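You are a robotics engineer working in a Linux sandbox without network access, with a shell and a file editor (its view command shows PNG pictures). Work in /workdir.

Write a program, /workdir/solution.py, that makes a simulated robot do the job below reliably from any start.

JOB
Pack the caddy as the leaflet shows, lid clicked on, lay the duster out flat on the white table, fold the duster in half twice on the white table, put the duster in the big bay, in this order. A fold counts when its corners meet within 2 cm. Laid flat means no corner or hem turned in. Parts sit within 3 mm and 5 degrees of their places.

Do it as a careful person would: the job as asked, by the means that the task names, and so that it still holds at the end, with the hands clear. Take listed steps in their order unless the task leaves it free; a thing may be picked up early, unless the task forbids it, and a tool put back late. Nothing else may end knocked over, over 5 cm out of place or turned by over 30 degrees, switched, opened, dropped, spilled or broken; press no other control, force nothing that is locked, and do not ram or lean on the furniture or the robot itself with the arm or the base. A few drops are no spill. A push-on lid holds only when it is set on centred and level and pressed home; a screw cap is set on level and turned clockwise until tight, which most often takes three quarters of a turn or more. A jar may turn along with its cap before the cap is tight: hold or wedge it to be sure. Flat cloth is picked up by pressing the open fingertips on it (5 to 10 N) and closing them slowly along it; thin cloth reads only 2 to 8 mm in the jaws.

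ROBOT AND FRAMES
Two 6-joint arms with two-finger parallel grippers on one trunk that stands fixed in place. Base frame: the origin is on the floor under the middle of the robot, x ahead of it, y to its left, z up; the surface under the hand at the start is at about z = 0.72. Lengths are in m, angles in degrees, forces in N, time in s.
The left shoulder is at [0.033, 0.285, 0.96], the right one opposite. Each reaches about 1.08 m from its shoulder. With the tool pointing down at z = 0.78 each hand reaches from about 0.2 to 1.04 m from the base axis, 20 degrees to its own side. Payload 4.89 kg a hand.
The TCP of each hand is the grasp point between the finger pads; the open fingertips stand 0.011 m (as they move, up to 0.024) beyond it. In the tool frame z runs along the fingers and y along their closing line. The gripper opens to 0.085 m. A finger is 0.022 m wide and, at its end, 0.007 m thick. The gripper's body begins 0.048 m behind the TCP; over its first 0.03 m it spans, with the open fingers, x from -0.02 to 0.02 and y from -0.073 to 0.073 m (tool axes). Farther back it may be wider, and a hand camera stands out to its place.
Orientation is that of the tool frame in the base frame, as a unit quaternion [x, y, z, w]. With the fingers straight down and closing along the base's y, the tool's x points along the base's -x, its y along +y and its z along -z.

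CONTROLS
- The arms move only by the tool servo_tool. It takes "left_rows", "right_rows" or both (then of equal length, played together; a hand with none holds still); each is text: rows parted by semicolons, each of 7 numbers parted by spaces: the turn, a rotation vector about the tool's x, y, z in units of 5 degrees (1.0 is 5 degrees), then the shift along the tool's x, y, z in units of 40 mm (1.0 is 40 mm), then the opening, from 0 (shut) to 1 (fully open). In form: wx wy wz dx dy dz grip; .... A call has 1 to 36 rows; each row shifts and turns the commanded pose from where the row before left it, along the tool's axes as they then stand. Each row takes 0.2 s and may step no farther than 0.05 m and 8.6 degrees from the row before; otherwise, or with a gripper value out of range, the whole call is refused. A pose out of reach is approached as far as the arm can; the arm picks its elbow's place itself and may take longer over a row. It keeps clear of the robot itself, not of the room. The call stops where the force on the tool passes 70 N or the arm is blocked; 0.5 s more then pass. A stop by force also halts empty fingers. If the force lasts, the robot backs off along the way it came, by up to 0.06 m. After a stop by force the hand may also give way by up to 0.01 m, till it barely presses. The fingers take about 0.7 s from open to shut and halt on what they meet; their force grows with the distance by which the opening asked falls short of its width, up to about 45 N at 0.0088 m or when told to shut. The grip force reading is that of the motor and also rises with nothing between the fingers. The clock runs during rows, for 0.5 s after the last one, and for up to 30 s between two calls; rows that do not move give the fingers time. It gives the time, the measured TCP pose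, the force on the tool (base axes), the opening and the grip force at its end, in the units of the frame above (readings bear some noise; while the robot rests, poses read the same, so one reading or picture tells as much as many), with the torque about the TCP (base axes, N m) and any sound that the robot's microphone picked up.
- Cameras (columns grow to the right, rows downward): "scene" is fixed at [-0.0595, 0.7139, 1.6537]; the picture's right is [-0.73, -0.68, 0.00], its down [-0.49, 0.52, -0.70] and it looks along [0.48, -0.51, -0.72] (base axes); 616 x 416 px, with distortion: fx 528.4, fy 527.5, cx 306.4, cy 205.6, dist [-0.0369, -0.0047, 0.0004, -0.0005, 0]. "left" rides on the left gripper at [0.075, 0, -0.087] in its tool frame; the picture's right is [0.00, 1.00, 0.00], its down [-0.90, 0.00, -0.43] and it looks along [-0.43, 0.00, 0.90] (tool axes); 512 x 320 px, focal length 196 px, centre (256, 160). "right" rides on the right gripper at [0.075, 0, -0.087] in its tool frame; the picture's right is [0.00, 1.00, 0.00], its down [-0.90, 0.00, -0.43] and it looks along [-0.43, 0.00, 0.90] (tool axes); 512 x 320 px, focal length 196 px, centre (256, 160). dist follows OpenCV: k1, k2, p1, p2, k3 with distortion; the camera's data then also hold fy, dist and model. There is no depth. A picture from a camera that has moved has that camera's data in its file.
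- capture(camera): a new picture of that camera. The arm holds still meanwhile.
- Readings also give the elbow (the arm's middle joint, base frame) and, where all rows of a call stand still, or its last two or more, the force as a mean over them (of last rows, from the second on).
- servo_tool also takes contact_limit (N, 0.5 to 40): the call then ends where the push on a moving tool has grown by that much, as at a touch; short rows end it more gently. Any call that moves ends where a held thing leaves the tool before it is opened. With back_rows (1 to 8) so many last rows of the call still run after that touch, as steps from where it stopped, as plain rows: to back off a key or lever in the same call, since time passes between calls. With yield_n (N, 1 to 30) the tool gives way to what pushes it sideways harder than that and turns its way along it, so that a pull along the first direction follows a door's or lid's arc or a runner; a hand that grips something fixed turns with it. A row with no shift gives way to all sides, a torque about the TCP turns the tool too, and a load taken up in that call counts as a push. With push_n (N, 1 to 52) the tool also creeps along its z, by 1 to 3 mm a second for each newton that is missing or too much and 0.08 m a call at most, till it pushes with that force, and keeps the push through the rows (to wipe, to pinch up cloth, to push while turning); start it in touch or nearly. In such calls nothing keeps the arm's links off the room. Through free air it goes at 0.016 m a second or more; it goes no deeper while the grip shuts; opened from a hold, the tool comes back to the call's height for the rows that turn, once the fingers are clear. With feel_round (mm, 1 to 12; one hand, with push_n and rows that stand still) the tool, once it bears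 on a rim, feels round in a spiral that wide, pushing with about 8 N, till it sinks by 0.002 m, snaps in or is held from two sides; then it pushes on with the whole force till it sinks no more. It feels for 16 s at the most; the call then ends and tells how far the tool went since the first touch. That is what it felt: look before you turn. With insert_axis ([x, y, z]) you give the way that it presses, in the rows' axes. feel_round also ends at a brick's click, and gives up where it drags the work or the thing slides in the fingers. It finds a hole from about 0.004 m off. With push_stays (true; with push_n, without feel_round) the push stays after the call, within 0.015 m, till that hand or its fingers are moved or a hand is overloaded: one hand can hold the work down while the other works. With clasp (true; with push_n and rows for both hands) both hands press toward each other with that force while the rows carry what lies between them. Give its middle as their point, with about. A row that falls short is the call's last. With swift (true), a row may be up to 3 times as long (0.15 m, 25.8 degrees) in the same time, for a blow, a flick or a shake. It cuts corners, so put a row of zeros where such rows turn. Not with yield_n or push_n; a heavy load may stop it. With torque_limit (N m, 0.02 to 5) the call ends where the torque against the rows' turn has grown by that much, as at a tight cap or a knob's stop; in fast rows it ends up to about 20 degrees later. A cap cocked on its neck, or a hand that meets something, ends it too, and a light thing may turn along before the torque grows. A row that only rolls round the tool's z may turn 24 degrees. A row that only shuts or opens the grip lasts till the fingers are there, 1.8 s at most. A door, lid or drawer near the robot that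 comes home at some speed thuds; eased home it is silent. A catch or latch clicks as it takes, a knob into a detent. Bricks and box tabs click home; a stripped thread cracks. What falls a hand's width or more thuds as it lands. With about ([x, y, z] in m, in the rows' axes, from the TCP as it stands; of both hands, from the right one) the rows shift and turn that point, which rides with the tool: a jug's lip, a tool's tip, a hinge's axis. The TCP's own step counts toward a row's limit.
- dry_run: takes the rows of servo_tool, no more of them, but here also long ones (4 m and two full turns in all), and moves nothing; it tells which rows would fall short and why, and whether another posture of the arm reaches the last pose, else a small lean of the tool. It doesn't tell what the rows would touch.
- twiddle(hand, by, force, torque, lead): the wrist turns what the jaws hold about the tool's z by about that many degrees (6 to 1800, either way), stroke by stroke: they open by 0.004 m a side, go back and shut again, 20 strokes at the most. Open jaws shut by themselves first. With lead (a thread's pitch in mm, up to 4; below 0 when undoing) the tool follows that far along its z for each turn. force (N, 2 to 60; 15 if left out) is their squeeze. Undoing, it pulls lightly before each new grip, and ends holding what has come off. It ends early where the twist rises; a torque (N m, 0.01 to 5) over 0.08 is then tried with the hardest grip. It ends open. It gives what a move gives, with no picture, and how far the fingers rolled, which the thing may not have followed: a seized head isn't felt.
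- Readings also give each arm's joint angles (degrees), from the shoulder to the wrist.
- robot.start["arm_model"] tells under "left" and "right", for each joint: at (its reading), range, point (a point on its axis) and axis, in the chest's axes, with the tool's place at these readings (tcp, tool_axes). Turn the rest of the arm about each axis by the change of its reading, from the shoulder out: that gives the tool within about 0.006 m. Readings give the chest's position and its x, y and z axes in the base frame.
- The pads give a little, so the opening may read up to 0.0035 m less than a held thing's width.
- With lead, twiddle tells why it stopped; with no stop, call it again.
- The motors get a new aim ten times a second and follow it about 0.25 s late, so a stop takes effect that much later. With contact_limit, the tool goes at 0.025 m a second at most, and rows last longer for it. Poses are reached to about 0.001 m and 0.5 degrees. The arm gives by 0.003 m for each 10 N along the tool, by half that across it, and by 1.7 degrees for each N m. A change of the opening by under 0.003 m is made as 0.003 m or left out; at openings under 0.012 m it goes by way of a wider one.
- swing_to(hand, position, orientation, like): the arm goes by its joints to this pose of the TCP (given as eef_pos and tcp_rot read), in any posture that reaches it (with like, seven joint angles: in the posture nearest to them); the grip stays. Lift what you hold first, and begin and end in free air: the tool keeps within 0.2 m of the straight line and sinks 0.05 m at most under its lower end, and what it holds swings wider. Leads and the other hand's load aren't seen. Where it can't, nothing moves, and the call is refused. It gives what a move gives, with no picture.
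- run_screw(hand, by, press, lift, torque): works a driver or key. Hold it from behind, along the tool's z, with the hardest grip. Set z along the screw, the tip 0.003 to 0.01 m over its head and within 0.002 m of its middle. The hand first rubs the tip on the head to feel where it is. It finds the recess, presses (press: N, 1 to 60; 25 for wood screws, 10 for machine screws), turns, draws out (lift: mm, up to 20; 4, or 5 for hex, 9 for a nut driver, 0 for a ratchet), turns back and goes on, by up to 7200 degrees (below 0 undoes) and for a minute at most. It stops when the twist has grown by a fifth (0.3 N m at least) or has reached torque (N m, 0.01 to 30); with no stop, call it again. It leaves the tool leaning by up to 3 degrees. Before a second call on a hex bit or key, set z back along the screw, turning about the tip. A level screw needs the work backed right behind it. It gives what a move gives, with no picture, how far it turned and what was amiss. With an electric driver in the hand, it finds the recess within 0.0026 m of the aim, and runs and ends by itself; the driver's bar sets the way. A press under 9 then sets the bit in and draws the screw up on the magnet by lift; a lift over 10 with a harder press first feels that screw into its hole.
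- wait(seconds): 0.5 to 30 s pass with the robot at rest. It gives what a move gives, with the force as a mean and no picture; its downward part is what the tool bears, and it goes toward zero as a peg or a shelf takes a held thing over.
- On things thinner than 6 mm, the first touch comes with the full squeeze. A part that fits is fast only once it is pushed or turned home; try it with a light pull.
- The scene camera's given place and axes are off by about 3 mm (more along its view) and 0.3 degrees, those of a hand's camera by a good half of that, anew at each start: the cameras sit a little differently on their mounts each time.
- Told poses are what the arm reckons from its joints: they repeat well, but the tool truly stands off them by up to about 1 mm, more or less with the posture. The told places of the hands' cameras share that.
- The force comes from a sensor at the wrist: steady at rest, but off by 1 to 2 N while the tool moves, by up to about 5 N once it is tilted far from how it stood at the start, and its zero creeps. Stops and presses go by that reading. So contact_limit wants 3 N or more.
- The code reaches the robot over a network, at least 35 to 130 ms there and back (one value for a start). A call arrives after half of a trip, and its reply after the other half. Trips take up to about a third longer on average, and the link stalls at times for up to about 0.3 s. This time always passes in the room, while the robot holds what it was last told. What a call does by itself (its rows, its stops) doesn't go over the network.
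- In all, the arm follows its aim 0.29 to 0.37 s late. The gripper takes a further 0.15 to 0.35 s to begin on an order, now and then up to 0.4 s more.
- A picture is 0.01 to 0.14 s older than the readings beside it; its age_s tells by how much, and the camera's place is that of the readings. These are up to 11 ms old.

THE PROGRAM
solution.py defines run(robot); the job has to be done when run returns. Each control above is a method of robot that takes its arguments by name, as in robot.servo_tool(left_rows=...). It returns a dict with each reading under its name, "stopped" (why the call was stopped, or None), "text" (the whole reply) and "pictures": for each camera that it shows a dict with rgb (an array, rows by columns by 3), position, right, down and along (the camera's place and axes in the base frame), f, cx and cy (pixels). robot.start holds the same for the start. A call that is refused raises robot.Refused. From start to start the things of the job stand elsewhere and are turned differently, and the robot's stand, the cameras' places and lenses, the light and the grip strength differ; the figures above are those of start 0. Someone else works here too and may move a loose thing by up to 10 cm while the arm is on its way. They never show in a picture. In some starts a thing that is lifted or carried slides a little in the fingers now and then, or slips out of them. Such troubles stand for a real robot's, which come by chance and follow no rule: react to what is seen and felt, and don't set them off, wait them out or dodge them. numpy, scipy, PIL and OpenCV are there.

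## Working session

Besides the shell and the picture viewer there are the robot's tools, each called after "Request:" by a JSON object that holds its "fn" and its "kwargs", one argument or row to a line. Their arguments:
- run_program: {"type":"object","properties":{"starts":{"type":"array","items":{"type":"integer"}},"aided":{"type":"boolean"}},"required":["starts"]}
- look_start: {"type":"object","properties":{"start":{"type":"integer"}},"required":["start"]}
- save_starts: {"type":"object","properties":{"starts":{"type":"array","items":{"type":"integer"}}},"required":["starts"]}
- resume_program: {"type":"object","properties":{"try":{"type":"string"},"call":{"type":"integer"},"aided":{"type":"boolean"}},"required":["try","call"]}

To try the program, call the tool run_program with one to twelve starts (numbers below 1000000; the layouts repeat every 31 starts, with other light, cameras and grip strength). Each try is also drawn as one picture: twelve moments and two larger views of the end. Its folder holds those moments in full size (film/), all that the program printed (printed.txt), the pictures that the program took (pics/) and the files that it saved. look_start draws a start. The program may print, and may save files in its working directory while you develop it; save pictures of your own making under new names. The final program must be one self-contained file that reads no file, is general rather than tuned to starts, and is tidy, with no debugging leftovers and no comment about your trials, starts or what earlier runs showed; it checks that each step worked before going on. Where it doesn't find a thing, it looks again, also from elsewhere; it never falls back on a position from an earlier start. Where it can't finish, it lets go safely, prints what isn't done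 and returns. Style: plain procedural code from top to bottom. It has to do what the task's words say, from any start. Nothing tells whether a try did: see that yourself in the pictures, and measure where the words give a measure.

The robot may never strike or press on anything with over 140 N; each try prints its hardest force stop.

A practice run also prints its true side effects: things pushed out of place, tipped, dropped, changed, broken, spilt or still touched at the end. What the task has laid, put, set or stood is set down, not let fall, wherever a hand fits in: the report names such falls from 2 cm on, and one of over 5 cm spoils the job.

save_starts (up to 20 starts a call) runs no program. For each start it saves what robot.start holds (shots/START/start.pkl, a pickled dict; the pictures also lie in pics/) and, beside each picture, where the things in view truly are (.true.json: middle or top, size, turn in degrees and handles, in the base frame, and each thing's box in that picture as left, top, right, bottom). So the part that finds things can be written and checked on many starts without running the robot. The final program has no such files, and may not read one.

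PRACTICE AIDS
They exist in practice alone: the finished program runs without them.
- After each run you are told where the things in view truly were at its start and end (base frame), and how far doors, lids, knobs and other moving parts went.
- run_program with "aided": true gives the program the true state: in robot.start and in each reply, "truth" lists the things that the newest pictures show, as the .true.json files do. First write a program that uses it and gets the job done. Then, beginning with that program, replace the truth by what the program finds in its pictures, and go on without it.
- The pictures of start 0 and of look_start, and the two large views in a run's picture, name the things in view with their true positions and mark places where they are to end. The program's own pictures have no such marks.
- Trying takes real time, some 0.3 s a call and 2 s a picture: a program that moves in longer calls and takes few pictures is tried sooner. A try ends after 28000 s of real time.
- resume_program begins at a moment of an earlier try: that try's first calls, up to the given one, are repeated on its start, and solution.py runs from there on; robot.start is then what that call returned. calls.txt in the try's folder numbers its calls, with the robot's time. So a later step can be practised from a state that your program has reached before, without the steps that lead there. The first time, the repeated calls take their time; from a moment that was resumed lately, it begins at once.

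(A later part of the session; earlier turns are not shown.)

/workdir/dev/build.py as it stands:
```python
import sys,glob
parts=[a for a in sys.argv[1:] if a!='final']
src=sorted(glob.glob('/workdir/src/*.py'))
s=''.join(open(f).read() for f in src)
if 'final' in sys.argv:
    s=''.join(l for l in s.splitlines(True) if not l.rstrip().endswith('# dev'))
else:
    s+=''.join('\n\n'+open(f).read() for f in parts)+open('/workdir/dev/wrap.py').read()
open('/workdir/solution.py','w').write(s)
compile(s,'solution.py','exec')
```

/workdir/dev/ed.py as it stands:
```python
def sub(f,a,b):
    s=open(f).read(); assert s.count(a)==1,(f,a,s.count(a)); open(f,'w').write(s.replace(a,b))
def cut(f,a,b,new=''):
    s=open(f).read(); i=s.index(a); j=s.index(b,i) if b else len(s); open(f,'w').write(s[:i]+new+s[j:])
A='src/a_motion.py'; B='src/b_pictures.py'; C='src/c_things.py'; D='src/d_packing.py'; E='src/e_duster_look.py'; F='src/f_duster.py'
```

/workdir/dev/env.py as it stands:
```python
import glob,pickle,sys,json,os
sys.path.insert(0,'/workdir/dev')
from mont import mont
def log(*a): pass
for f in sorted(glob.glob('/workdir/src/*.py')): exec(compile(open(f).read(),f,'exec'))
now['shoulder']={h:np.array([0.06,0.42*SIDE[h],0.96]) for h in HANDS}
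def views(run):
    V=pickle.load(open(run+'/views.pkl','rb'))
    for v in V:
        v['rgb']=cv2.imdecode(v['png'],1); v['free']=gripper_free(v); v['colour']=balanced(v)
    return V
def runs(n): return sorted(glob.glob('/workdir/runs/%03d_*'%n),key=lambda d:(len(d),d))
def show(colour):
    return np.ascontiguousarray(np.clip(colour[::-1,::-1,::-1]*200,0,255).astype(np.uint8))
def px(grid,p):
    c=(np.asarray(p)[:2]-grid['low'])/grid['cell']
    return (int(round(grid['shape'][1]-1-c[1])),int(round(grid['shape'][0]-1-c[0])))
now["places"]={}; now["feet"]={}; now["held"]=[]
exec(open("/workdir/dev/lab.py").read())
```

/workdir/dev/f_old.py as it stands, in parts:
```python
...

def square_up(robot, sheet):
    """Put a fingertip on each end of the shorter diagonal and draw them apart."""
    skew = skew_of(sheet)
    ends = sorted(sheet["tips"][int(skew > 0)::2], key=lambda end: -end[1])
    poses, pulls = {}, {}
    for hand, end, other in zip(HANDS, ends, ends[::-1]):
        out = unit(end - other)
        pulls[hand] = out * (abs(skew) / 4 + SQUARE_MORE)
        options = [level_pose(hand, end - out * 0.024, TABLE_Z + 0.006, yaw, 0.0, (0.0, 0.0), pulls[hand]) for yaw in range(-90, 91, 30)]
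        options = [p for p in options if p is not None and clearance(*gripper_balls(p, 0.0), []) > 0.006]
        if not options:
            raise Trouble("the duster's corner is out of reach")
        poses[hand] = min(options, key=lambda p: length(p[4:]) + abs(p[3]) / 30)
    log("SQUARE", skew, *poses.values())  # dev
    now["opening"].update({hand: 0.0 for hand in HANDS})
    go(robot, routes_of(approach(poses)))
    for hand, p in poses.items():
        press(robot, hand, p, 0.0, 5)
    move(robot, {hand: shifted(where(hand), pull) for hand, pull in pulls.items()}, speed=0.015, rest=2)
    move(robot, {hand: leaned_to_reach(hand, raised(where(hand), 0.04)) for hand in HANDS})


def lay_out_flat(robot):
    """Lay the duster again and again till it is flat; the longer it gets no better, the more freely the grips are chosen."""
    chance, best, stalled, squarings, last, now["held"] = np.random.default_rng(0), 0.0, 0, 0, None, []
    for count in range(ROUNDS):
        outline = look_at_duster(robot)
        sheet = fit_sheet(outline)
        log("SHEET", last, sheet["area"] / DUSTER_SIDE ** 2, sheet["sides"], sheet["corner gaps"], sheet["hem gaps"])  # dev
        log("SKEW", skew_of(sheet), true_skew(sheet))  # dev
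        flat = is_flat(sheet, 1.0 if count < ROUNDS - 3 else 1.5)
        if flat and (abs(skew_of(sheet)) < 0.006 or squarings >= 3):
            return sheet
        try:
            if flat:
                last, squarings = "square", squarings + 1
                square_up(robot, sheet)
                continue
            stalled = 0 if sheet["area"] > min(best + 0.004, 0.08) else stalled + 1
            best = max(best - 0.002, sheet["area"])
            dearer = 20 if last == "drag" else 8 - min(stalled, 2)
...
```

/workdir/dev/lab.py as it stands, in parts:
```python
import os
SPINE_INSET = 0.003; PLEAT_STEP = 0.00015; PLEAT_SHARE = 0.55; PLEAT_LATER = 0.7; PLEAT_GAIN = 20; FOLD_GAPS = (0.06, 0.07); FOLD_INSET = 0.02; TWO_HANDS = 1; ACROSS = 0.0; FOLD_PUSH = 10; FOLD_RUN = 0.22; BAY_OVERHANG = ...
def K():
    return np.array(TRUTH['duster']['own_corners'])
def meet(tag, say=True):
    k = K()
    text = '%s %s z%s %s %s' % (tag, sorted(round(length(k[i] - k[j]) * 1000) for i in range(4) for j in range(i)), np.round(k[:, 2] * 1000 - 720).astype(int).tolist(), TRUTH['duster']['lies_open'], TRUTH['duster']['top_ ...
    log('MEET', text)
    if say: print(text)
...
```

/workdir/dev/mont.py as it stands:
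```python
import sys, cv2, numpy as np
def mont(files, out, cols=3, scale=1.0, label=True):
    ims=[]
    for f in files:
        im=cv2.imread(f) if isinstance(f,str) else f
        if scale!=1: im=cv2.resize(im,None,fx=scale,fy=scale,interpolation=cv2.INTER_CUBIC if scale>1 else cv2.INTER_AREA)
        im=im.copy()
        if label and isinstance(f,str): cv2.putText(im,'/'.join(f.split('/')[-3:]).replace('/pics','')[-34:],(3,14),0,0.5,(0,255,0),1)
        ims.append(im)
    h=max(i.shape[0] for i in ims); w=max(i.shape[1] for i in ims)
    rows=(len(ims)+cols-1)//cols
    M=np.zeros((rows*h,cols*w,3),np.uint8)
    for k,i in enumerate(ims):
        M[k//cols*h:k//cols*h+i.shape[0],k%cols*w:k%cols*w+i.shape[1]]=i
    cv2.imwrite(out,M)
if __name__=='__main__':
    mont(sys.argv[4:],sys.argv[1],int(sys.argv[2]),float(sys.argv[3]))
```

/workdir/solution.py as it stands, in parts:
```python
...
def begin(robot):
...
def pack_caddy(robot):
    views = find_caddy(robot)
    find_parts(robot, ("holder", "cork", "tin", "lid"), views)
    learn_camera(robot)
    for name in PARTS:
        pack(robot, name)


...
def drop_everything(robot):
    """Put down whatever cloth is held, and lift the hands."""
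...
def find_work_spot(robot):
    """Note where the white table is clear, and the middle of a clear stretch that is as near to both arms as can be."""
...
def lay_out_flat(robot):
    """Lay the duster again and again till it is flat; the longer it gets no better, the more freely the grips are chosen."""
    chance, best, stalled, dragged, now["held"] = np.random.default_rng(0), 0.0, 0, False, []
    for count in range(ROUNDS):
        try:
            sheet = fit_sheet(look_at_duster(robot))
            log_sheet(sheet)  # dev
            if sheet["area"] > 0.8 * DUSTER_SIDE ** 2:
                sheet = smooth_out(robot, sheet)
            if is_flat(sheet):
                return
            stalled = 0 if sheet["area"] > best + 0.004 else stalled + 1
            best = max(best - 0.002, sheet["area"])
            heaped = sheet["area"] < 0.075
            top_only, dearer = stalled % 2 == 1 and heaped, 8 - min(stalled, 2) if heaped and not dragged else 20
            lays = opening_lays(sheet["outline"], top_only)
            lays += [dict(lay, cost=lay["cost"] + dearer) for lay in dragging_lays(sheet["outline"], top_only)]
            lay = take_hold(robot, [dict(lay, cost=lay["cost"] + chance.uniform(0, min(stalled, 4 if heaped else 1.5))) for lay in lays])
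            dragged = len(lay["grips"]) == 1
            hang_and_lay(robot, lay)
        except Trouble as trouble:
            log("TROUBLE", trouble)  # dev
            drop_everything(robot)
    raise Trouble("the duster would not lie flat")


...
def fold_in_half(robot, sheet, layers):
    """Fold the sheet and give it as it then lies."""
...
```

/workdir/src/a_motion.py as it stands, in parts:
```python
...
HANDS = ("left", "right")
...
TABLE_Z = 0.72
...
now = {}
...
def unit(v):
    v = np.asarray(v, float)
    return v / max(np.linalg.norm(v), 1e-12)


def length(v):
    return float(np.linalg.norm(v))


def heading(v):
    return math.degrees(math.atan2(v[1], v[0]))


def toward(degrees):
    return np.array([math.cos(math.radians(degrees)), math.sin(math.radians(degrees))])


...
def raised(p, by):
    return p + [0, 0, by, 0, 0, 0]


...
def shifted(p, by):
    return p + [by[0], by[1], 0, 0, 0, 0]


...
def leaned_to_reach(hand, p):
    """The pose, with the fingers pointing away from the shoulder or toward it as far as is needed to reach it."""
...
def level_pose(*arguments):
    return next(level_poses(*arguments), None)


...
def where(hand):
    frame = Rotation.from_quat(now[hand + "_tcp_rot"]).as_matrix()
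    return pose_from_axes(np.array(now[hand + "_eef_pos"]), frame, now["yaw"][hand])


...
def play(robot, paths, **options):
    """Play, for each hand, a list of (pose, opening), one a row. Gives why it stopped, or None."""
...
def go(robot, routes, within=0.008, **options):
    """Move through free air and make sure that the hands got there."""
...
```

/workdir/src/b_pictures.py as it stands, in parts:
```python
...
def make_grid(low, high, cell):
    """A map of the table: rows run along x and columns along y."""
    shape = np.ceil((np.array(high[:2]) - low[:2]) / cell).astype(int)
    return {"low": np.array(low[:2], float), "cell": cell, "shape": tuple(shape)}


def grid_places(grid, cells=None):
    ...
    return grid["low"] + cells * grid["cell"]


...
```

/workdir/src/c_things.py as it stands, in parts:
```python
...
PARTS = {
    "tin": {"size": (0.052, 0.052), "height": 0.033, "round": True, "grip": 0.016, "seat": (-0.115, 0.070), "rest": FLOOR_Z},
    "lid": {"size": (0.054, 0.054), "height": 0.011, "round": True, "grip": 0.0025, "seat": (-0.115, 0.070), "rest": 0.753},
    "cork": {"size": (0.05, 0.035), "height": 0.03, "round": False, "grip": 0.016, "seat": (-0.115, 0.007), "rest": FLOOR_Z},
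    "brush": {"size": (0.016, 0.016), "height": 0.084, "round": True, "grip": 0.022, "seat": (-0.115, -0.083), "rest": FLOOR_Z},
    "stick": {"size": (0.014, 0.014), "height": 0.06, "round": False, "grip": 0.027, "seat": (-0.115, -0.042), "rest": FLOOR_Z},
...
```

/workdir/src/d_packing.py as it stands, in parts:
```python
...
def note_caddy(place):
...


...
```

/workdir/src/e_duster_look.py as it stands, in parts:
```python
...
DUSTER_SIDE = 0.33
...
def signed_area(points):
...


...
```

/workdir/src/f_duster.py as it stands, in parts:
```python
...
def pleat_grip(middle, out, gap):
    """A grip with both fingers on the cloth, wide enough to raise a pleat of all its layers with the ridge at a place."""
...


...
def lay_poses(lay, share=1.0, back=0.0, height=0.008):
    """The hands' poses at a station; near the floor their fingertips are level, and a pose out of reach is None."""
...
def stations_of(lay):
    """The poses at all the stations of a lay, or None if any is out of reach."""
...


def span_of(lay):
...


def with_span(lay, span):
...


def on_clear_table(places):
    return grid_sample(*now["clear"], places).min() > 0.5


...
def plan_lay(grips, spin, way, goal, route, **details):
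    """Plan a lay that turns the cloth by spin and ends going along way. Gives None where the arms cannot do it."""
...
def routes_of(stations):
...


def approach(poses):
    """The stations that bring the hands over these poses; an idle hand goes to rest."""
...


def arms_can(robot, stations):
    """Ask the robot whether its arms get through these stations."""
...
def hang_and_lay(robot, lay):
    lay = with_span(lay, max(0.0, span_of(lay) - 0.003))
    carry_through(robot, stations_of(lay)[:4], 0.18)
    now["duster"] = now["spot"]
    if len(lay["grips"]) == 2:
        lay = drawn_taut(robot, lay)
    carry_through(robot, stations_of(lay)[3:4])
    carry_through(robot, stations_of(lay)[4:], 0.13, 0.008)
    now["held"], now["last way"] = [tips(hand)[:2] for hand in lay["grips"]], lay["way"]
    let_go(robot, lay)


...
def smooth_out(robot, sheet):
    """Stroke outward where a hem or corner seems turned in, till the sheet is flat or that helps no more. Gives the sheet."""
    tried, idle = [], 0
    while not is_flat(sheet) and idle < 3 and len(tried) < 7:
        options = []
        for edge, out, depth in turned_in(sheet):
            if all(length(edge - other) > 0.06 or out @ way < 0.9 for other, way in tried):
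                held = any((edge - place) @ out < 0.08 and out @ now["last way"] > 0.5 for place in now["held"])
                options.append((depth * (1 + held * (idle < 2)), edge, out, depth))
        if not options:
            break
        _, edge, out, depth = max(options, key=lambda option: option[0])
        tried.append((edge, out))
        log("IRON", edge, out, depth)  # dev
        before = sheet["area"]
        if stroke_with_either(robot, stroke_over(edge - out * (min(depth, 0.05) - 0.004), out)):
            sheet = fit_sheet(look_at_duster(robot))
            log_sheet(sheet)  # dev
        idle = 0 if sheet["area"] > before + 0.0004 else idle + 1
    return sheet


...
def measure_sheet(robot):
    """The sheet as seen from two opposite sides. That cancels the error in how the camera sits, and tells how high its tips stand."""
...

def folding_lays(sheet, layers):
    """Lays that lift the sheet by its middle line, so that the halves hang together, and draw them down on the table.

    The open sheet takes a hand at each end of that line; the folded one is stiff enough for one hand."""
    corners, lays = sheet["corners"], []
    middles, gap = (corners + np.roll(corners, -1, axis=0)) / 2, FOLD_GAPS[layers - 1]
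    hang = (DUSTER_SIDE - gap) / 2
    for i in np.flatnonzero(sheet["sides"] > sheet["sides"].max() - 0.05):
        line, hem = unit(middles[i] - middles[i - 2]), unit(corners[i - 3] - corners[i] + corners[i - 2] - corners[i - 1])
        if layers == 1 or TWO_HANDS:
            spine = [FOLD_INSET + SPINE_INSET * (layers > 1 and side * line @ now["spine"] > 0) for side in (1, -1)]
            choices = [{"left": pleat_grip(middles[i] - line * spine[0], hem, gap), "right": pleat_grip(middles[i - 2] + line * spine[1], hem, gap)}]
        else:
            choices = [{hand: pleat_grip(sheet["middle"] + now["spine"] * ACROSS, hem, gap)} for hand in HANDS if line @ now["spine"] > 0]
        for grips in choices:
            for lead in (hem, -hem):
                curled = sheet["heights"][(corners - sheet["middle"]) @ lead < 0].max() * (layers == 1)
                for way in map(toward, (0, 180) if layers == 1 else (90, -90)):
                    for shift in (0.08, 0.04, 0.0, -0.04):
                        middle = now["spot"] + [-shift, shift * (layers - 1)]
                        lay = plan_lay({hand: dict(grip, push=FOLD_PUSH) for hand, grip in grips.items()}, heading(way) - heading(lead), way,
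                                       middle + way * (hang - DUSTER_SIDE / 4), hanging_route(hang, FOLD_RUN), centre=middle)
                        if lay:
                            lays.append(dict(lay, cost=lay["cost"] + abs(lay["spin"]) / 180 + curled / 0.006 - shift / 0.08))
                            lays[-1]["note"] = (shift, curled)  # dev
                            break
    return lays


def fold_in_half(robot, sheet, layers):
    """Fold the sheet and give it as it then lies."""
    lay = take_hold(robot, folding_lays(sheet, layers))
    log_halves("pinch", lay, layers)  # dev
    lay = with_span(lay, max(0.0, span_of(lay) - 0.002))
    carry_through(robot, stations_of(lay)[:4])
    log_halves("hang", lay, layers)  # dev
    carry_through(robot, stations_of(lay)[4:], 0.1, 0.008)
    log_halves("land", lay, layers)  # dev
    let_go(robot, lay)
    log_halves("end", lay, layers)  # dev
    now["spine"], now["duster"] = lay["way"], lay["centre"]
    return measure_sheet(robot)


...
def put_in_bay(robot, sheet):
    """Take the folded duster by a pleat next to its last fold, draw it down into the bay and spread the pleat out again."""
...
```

View /workdir/view/a.png

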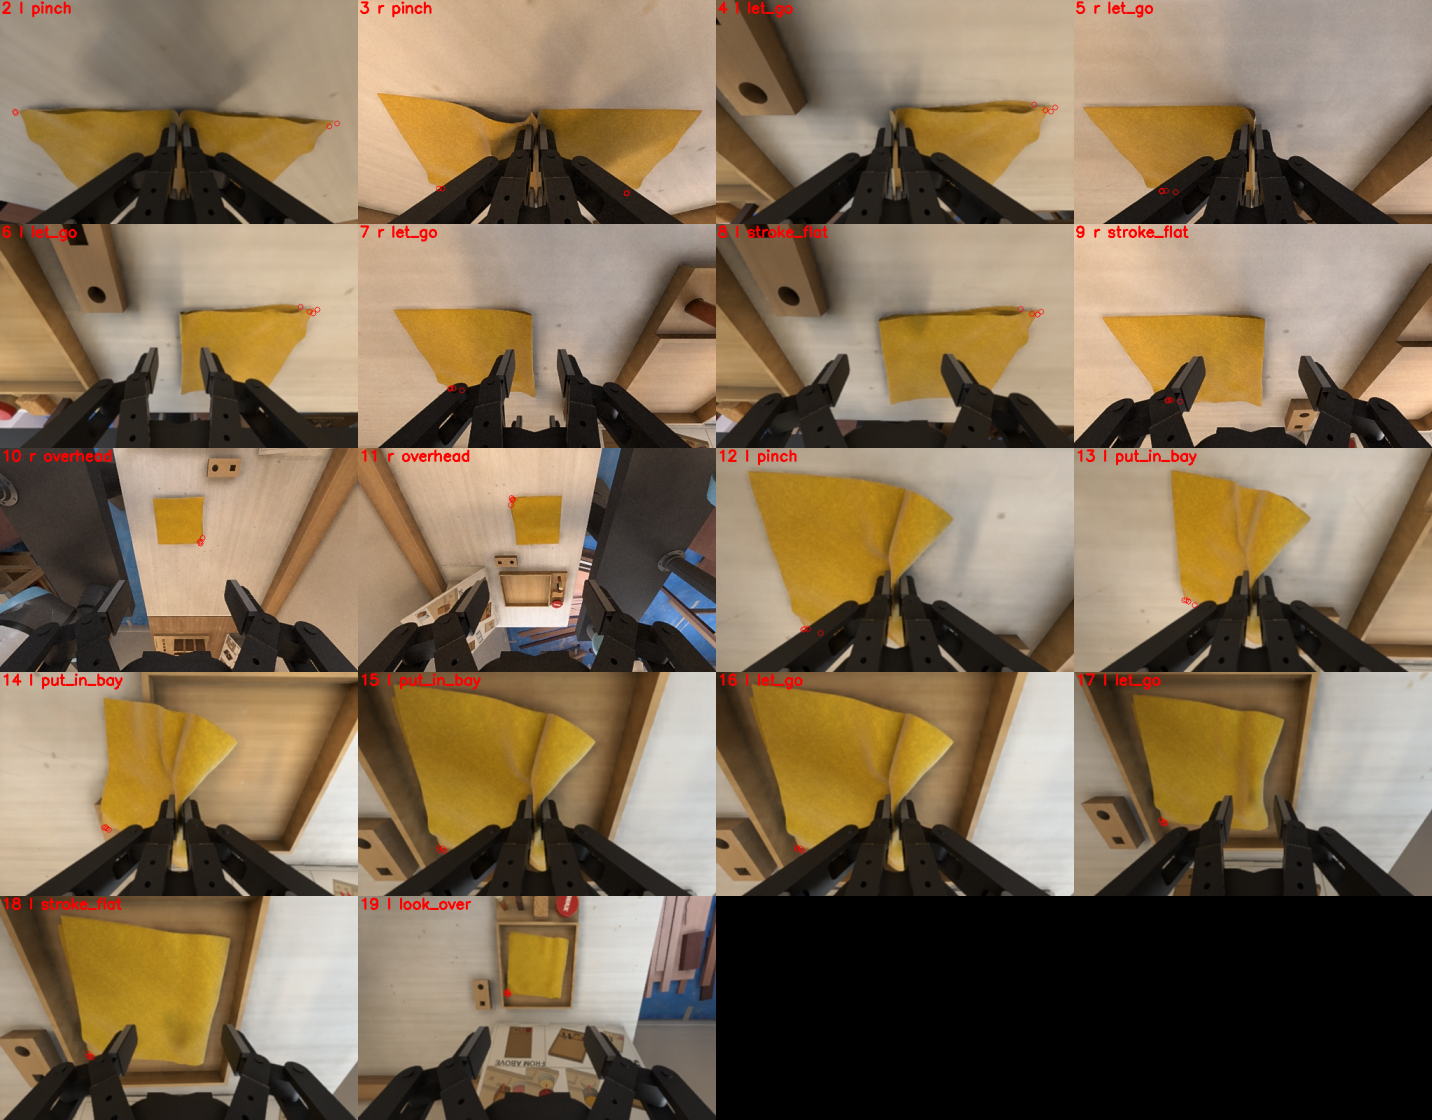

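```bash
cd /workdir
cat dev/chain.py; grep -n -B3 -A3 "70 N\|force" runs/049_start248/log.txt runs/049_start250/log.txt | grep -i "stop" | grep -v "stops so far" | cut -c1-330 | head -6
```

```text
from env import *
import time
rng=np.random.default_rng(0)
def sheet_of(c):
    c=np.array(c); c=c if signed_area(c)>0 else c[::-1]
    return {'heights':np.zeros(4),'corners':c,'middle':c.mean(0),'sides':np.linalg.norm(np.roll(c,-1,0)-c,axis=1)}
def folded(l):
    t=l['targets']; return sheet_of([t[0],t[1],t[1]-l['way']*0.165,t[0]-l['way']*0.165])
def txt(l): return 'way %4.0f pull %.2f cost %4.1f leans %s'%(heading(l['way']),l.get('note',[0])[0],l['cost'],[int(length(p[4:])) for p in list(l['poses'].values())+list(lay_poses(l).values())])
for tx,ty,hx,hy in ((.517,-.06,.01,.1),(.617,-.06,.03,.1),(.667,-.01,.02,.03),(.717,-.06,-.04,.12),(.767,-.01,-.01,.08),(.767,.14,-.08,.06),(.817,-.06,0,.04),(.817,-.01,0,.04),(.817,.14,.05,.04),(.867,.04,.01,.1),(.867,.04,.01,.04)):
    caddy=np.array([tx-.109,ty+.27,0.]); now['packed']=list(PARTS); now['places']={}; note_caddy(caddy); now['feet']={n:PARTS[n]['rest'] for n in PARTS}; now['places']['holder']=np.array([tx+hx,ty+hy,10.])
    grid=make_grid([tx-.304,ty-.595],[tx+.304,ty+.14],0.005); P=grid_places(grid); now['clear']=(grid,~((abs(P[...,0]-tx-hx)<.05)&(abs(P[...,1]-ty-hy)<.03)))
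    spot=np.array([max(.47,tx-.304+.21),ty+hy-.03-.22]); now['spot']=spot; t0=time.time()
    s=sheet_of(spot+np.array([[-1,-1],[1,-1],[1,1],[-1,1]])*.165+rng.normal(0,.003,(4,2))); out='%.3f %.2f '%(tx,ty)
    now['open sides']=[]; now['last way']=np.array([-1.0,0])
    for n in (1,2):
        L=folding_lays(s,n)
        if not L: out+=' NO FOLD'; break
        l=min(L,key=lambda l:l['cost']); out+=' | (%d) '%len(L)+txt(l); s=folded(l); now['open sides'].append(l['way'])
    else:
        class X(Exception): pass
        def take_hold(r,lays): raise X([l for l in lays if l])
        try: exec('put_in_bay(None,s)',{**globals()}) if 0 else None
        except X as e: pass
        import env; env.take_hold=take_hold
        try: env.put_in_bay(None,s)
        except X as e: L=e.args[0]; out+=' | (%d) '%len(L)+(txt(min(L,key=lambda l:l['cost'])) if L else '')
    print(out,'%.1fs'%(time.time()-t0))
runs/049_start248/log.txt:53:   K [[803, -447, 861], [780, -482, 1027], [820, -239, 1032], [780, -120, 873]] stopped in row 25 (left hand): the force on the tool changed by as much as was asked; the commanded pose now lies on the row's line, as far along as the tool got
runs/049_start248/log.txt:54:SPAN 0.1594 0.273 stopped in row 25 (left hand): the force on the tool changed by as much as was asked; the commanded pose now lies on the row's line, as far along as the tool got
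runs/049_start248/log.txt:298:   K [[293, -473, 721], [324, -464, 726], [366, -149, 731], [334, -143, 721]] stopped in row 7 (right hand): the force on the tool passed its limit at 70 N (the readings are from after the stop); the commanded pose is now the measured one
runs/049_start250/log.txt:62:   K [[932, -316, 956], [899, -409, 983], [841, -245, 879], [898, -64, 1049]] stopped in row 28 (right hand): the force on the tool changed by as much as was asked; the commanded pose now lies on the row's line, as far along as the tool got
runs/049_start250/log.txt:63:SPAN 0.1646 0.2978 stopped in row 28 (right hand): the force on the tool changed by as much as was asked; the commanded pose now lies on the row's line, as far along as the tool got
runs/049_start250/log.txt:134:   K [[861, -376, 1032], [902, -335, 747], [894, -352, 1044], [906, -100, 1048]] stopped in row 8 (right hand): the force on the tool changed by as much as was asked; the commanded pose now lies on the row's line, as far along as the tool got
```

```bash
cd /workdir; for s in 248 250; do n=$(grep -n "passed its limit" runs/049_start$s/log.txt | head -1 | cut -d: -f1); sed -n "$((n-9)),$((n+1))p" runs/049_start$s/log.txt | grep -v "^   K" | cut -c1-260; done
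```

```text
SHARE right 0.0018 0.7695 [-2.5, -0.2, 11.7] 0.0008
#155 287.2 press_evenly<take_hold<fold_in_half {'push_n': 12, 'push_stays': True}  R3[0.3526 -0.4562 0.7403|-8.0 0.3 1.2] F[0.0, 0.5, 10.5] w0.0576 T[-0.01, 0.2, 0.03]
SHARE right 0.0011 0.5027 [-0.6, 0.3, 10.8] 0.0008
#156 288.4 press_evenly<take_hold<fold_in_half {'push_n': 12, 'push_stays': True}  R3[0.3526 -0.4558 0.7404|-8.0 0.1 1.1] F[-0.4, 0.9, 11.0] w0.0576 T[0.09, 0.11, 0.03]
SHARE right 0.0009 0.3567 [-1.0, 0.7, 11.3] 0.0009
#157 290.7 pinch<take_hold<fold_in_half {'push_n': 12}  R15[0.3549 -0.4498 0.7452|-8.0 0.5 1.2] F[1.5, -0.5, 0.7] w0.0256 T[0.06, 0.15, 0.04]
#158 292.3 pinch<take_hold<fold_in_half   R2[0.3558 -0.4285 0.7503|-8.1 -0.1 0.1] F[0.5, 0.2, -0.7] w0.0026 T[-0.02, 0.06, 0.02]
#265 471.8 press_evenly<take_hold   R5[0.4383 -0.3545 0.7486|15.6 -0.3 0.5] F[0.7, 0.9, 0.4] w0.0564 T[-0.15, 0.08, 0.0]
#266 473.6 press_evenly<take_hold<lay_out_flat {'push_n': 12, 'push_stays': True}  R6[0.4379 -0.3546 0.7401|16.0 0.0 0.7] F[-0.5, -0.8, 12.0] w0.0580 T[-0.43, -0.02, -0.04]
SHARE right 0.0009 0.8715 [-1.2, -1.7, 11.6] 0.0006
#267 474.9 press_evenly<take_hold<lay_out_flat {'push_n': 12, 'push_stays': True}  R3[0.4379 -0.3537 0.7404|16.0 0.3 0.2] F[-0.8, -0.5, 12.3] w0.0576 T[-0.18, 0.12, -0.02]
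SHARE right 0.0001 0.4999 [-1.5, -1.4, 11.9] 0.0009
#268 479.2 pinch<take_hold<lay_out_flat {'push_n': 12}  R15[0.4307 -0.3265 0.7454|15.9 -0.2 0.6] F[1.0, 0.4, 0.7] w0.0024 T[-0.07, 0.1, -0.02]
#269 480.3 pinch<take_hold<lay_out_flat   R2[0.4304 -0.3270 0.7508|15.9 0.2 0.1] F[0.7, 0.7, -0.2] w0.0024 T[-0.12, 0.09, -0.02]
```

```bash
cd /workdir; cat > /tmp/e.py <<'E'
exec(open('/workdir/dev/ed.py').read())
sub(F,'''def on_clear_table(places):''','''def slackened(lay, by):
    """The lay with the hands a little nearer to each other, if they can reach that."""
    slack = with_span(lay, max(0.0, span_of(lay) - by))
    return slack if stations_of(slack) else lay


def on_clear_table(places):''')
sub(F,"    lay = with_span(lay, max(0.0, span_of(lay) - 0.003))\n","    lay = slackened(lay, 0.003)\n")
sub(F,"    lay = with_span(lay, max(0.0, span_of(lay) - 0.002))\n","    lay = slackened(lay, 0.002)\n")
sub(F,"idle < 3 and len(tried) < 7","idle < 2 and len(tried) < 6")
sub(F,"depth * (1 + held * (idle < 2))","depth * (1 + held)")
cut(F,"def folding_lays","def fold_in_half",'''def square_up(robot, sheet):
    """Draw a skewed sheet out along its shorter diagonal, with a fingertip on either end. Gives the sheet."""
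    for _ in range(2):
        diagonals = sheet["corners"][:2] - sheet["corners"][2:]
        shorter = int(np.argmin(np.linalg.norm(diagonals, axis=1)))
        lacking, way = (length(diagonals[1 - shorter]) - length(diagonals[shorter])) / 2, unit(diagonals[shorter])
        if lacking < SKEW_OK / 2:
            break
        ends, way = sheet["corners"][[shorter, shorter + 2]] + np.outer([-0.04, 0.04], way), way * (lacking * 1.2 + 0.002)
        if way[1] < 0:
            ends, way = ends[::-1], -way
        poses = {hand: level_pose(hand, end, TABLE_Z + 0.008, heading(end - now["shoulder"][hand][:2]), 0.0, (0.0, 0.0), -way) for hand, end in zip(HANDS, ends)}
        if any(p is None for p in poses.values()) or not arms_can(robot, approach(poses) + [poses]):
            break
        log("SQUARE", lacking * 2)  # dev
        go(robot, routes_of(approach(poses)), 0.02, opening=0.0)
        go(robot, poses, speed=0.1, rest=1)
        play(robot, {"left": [(poses["left"], 0.0)] * 5}, push_n=8, push_stays=True)
        play(robot, {"right": [(poses["right"], 0.0)] * 5}, push_n=8, push_stays=True)
        play(robot, {"right": [(shifted(where("right"), -way * share), 0.0) for share in np.linspace(0.15, 1.0, 6)]}, push_n=8)
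        go(robot, {hand: leaned_to_reach(hand, raised(where(hand), 0.05)) for hand in HANDS}, 0.03)
        sheet = measure_sheet(robot)
    return sheet


def folding_route(run):
    """A lift, then a shallow start to the descent, which sweeps the hanging ends back together before they come to lie."""
    hang = (DUSTER_SIDE - FOLD_GAP) / 2
    top = hang + 0.025
    return [(0.0, 0.0, 0.85 * top), (0.34, 0.34 * run, top), (0.67, 0.67 * run, top), (1.0, run, top), (1.0, run * BRUSH, hang - 0.014)]


def folding_lays(sheet, layers):
    """Lays that lift the sheet by both ends of its middle line, so that the halves hang together, and draw them down on the table."""
    corners, lays = sheet["corners"], []
    middles = (corners + np.roll(corners, -1, axis=0)) / 2
    for i in np.flatnonzero(sheet["sides"] > sheet["sides"].max() - 0.05):
        line, hem = unit(middles[i] - middles[i - 2]), unit(corners[i - 3] - corners[i] + corners[i - 2] - corners[i - 1])
        places = {"left": middles[i] - line * FOLD_INSET, "right": middles[i - 2] + line * FOLD_INSET}
        for lead in (hem, -hem):
            grips = {hand: dict(pleat_grip(place, lead, FOLD_GAP), push=FOLD_PUSH) for hand, place in places.items()}
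            curled = sheet["heights"][(corners - sheet["middle"]) @ lead * CURL_SIDE > 0].max() * (layers == 1)
            way = toward(180 if layers == 1 else 90)
            for shift, run in ((0.08, 0.28), (0.08, 0.22), (0.04, 0.28), (0.0, 0.28), (0.0, 0.22)):
                middle = now["spot"] + [-shift, shift * (layers - 1)]
                lay = plan_lay(grips, heading(way) - heading(lead), way, middle + way * (DUSTER_SIDE / 4 - FOLD_GAP / 2), folding_route(run), centre=middle)
                if lay:
                    lays.append(dict(lay, cost=lay["cost"] + abs(lay["spin"]) / 180 + curled / 0.006 - shift / 0.08 - run / 0.06))
                    lays[-1]["note"] = (shift, run, curled)  # dev
                    break
    return lays


''')
sub('dev/lab.py','SPINE_INSET = 0.003;','SKEW_OK = 0.009; BRUSH = 0.57; CURL_SIDE = 1; FOLD_GAP = 0.049;')
sub('dev/lab.py','FOLD_INSET = 0.02;','FOLD_INSET = 0.022;'); sub('dev/lab.py','FOLD_PUSH = 10;','FOLD_PUSH = 12;')
E
python3 /tmp/e.py; cat > dev/chain.py <<'E'
from env import *
import env, time
rng=np.random.default_rng(0)
def sheet_of(c):
    c=np.array(c); c=c if signed_area(c)>0 else c[::-1]
    return {'heights':np.zeros(4),'corners':c,'middle':c.mean(0),'sides':np.linalg.norm(np.roll(c,-1,0)-c,axis=1)}
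def box(c,a,b): return sheet_of(c+np.array([[-1,-1],[1,-1],[1,1],[-1,1]])*[a,b]+rng.normal(0,.002,(4,2)))
def txt(l): return 'spin %4.0f %s cost %4.1f leans %s'%(l['spin'],l.get('note',[0,0])[:2],l['cost'],[int(length(p[4:])) for p in list(l['poses'].values())+list(lay_poses(l).values())])
class X(Exception): pass
def take_hold(r,lays): raise X([l for l in lays if l])
env.take_hold=take_hold
for tx,ty,hx,hy in ((.517,-.06,.01,.1),(.617,-.06,.03,.1),(.667,-.01,.02,.03),(.717,-.06,-.04,.12),(.767,-.01,-.01,.08),(.767,.14,-.08,.06),(.817,-.06,0,.04),(.817,-.01,0,.04),(.817,.14,.05,.04),(.867,.04,.01,.1),(.867,.04,.01,.04)):
    caddy=np.array([tx-.109,ty+.27,0.]); now['packed']=list(PARTS); now['places']={}; note_caddy(caddy); now['feet']={n:PARTS[n]['rest'] for n in PARTS}; now['places']['holder']=np.array([tx+hx,ty+hy,10.])
    grid=make_grid([tx-.304,ty-.595],[tx+.304,ty+.14],0.005); P=grid_places(grid); now['clear']=(grid,~((abs(P[...,0]-tx-hx)<.05)&(abs(P[...,1]-ty-hy)<.03)))
    spot=np.array([max(.47,tx-.304+.21),ty+hy-.03-.22]); now['spot']=spot; t0=time.time()
    s=box(spot,.165,.165); out='%.3f %.2f '%(tx,ty)
    for n in (1,2):
        L=folding_lays(s,n)
        if not L: out+=' NO FOLD'; break
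        l=min(L,key=lambda l:l['cost']); out+=' | (%d) '%len(L)+txt(l); s=box(l['centre'],.0825,.165/n); now['spine']=l['way']
    else:
        try: env.put_in_bay(None,s)
        except X as e: L=e.args[0]; out+=' | (%d) '%len(L)+(txt(min(L,key=lambda l:l['cost'])) if L else '')
    print(out,'%.1fs'%(time.time()-t0))
E
cd dev; python3 chain.py
```

```text
0.517 -0.06  | (3) spin    0 (0.08, 0.28) cost -3.7 leans [0, 0, 0, 25] | (1) spin   -0 (0.08, 0.28) cost -2.2 leans [10, 5, 10, 10] | (1) spin   -1 [0, 0] cost  0.0 leans [0, 0] 0.2s
0.617 -0.06  | (3) spin    0 (0.08, 0.28) cost -4.7 leans [0, 0, 0, 0] | (1) spin    0 (0.08, 0.28) cost -2.0 leans [10, 10, 10, 10] | (1) spin    2 [0, 0] cost  0.0 leans [0, 0] 0.2s
0.667 -0.01  | (3) spin    0 (0.08, 0.28) cost -4.7 leans [0, 0, 0, 0] | (1) spin    0 (0.08, 0.28) cost -1.9 leans [10, 10, 10, 10] | (1) spin    2 [0, 0] cost  0.0 leans [0, 0] 0.2s
0.717 -0.06  | (3) spin    0 (0.08, 0.28) cost -4.7 leans [0, 0, 0, 0] | (1) spin   -0 (0.08, 0.28) cost -1.9 leans [10, 10, 10, 10] | (1) spin    1 [0, 0] cost  0.0 leans [0, 0] 0.2s
0.767 -0.01  | (3) spin   -0 (0.08, 0.28) cost -4.7 leans [0, 0, 0, 0] | (1) spin   -1 (0.08, 0.28) cost -1.9 leans [10, 10, 10, 10] | (1) spin    0 [0, 0] cost  0.0 leans [0, 0] 0.2s
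0.767 0.14  | (3) spin    1 (0.08, 0.28) cost -4.7 leans [0, 0, 0, 0] | (3) spin    0 (0.08, 0.28) cost -2.0 leans [10, 10, 10, 10] | (1) spin   -0 [0, 0] cost  0.0 leans [0, 0] 0.1s
0.817 -0.06  | (2) spin   -0 (0.08, 0.28) cost -4.7 leans [0, 0, 0, 0] | (1) spin   -0 (0.08, 0.28) cost -1.7 leans [19, 10, 10, 10] | (1) spin   -1 [0, 0] cost  0.0 leans [0, 0] 0.1s
0.817 -0.01  | (2) spin    0 (0.08, 0.28) cost -4.7 leans [0, 0, 0, 0] | (1) spin    1 (0.08, 0.28) cost -2.2 leans [4, 10, 10, 10] | (1) spin   -1 [0, 0] cost  0.0 leans [0, 0] 0.1s
0.817 0.14  | (3) spin   -0 (0.08, 0.28) cost -4.7 leans [0, 0, 0, 0] | (2) spin    1 (0.08, 0.28) cost -2.0 leans [10, 10, 10, 10] | (1) spin   -0 [0, 0] cost  0.0 leans [0, 0] 0.1s
0.867 0.04  | (3) spin   -0 (0.08, 0.28) cost -4.7 leans [0, 0, 0, 0] | (1) spin   -0 (0.08, 0.28) cost -2.2 leans [5, 10, 10, 10] | (1) spin   -0 [0, 0] cost  0.0 leans [0, 0] 0.1s
0.867 0.04  | (2) spin    0 (0.08, 0.28) cost -4.7 leans [0, 0, 0, 0] | (1) spin    0 (0.08, 0.28) cost -2.2 leans [4, 10, 10, 10] | (1) spin    0 [0, 0] cost  0.0 leans [0, 0] 0.1s
```

```bash
cd /workdir; cat > /tmp/e.py <<'E'
exec(open('/workdir/dev/ed.py').read())
sub(F,"    for count in range(ROUNDS):\n","    for count in range(ROUNDS):\n        if now['clock'] > LIMIT: break  # dev\n")
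sub('dev/lab.py','SKEW_OK = 0.009;','LIMIT = 1e9; SKEW_OK = 0.009;')
E
python3 /tmp/e.py; cat > dev/x4.py <<'E'
def run(robot):
    global ROUNDS, LIMIT, CURL_SIDE
    begin(robot)
    seed = int(robot.start['pictures']['scene']['rgb'].astype(int).sum()); rng = np.random.default_rng(seed)
    ROUNDS = 20; LIMIT = 700; CURL_SIDE = int(rng.choice([-1, 1]))
    log('PARAMS', CURL_SIDE)
    pack_caddy(robot)
    find_work_spot(robot)
    while True:
        try: lay_out_flat(robot)
        except Trouble as t: log('TROUBLE', t)
        sheet = measure_sheet(robot); meet('flat', False)
        if sheet['area'] < 0.1: return
        try:
            squared = square_up(robot, sheet)
            if squared is not sheet: meet('square', False)
            sheet = fold_in_half(robot, squared, 1); meet('fold1', False)
            sheet = fold_in_half(robot, sheet, 2); meet('fold2', False)
            k = K()
            if now['clock'] > 560 or np.linalg.norm(k[:, None] - k, axis=2).max() < 0.03: break
        except Trouble as t:
            log('TROUBLE', t); drop_everything(robot)
            if now['clock'] > 640: return
    put_in_bay(robot, sheet); meet('bay')
E
cat > dev/sm <<'E'
#!/bin/bash
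# sm run [starts] : short summary of the cloth part
r=$1; shift
for d in runs/${r}_start*; do s=${d##*start}; if [ $# -gt 0 ] && [[ " $* " != *" $s "* ]]; then continue; fi
python3 - $d <<'P'
import sys,re
d=sys.argv[1]; L=open(d+'/log.txt').read().split('\n'); o=[]; fold=False; clock=0
for l in L:
    w=l.split()
    if not w: continue
    if w[0][0]=='#' and re.match(r'[\d.]+$',w[1]): clock=float(w[1])
    if w[0]=='PARAMS': o.append(' '.join(w[1:])+' |')
    elif w[0]=='SPOT': o.append('@%d'%clock)
    elif w[0]=='SHEET':
        a=[eval(x) for x in re.findall(r'\[[^\]]*\]',l)]; ar=float(w[1]); fold=False
        o.append('%d'%(ar*100)+('(s%d c%d h%d)'%(max(abs(x-.33) for x in a[0])*1000,max(a[1])*1000,max(a[2])*1000) if ar>.955 else ''))
    elif w[0]=='IRON': o.append('i%d'%(float(w[-1])*1000))
    elif w[0]=='TROUBLE': o.append('!'+' '.join(w[2:5]))
    elif w[0]=='VERDICT': o.append('V:'+''.join(w[1:]))
    elif w[0]=='LAY' and not fold: o.append('>' if l.count('[')>3 else '.')
    elif w[0]=='MEET':
        fold=True; a=eval(re.search(r'\[[^\]]*\]',l).group()); o.append('\n    %s %s'%(w[1],a[:2] if w[1]=='fold1' else a[-1] if w[1] not in('flat','square') else 'D%d '%(a[-1]-a[-2])+''.join(w[8:12])))
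    elif w[0]=='PINCH' and (fold or float(w[-1])<0.0013): o.append('%s%.1f'%(w[1][0],float(w[-1])*1000))
print(d.split('start')[1],' '.join(o).replace('\n    ',' || '),'@%d'%clock)
P
done
E
python3 dev/build.py dev/lab.py dev/x4.py; python3 -m pyflakes solution.py 2>/dev/null | head
```

```text
(no output)
```

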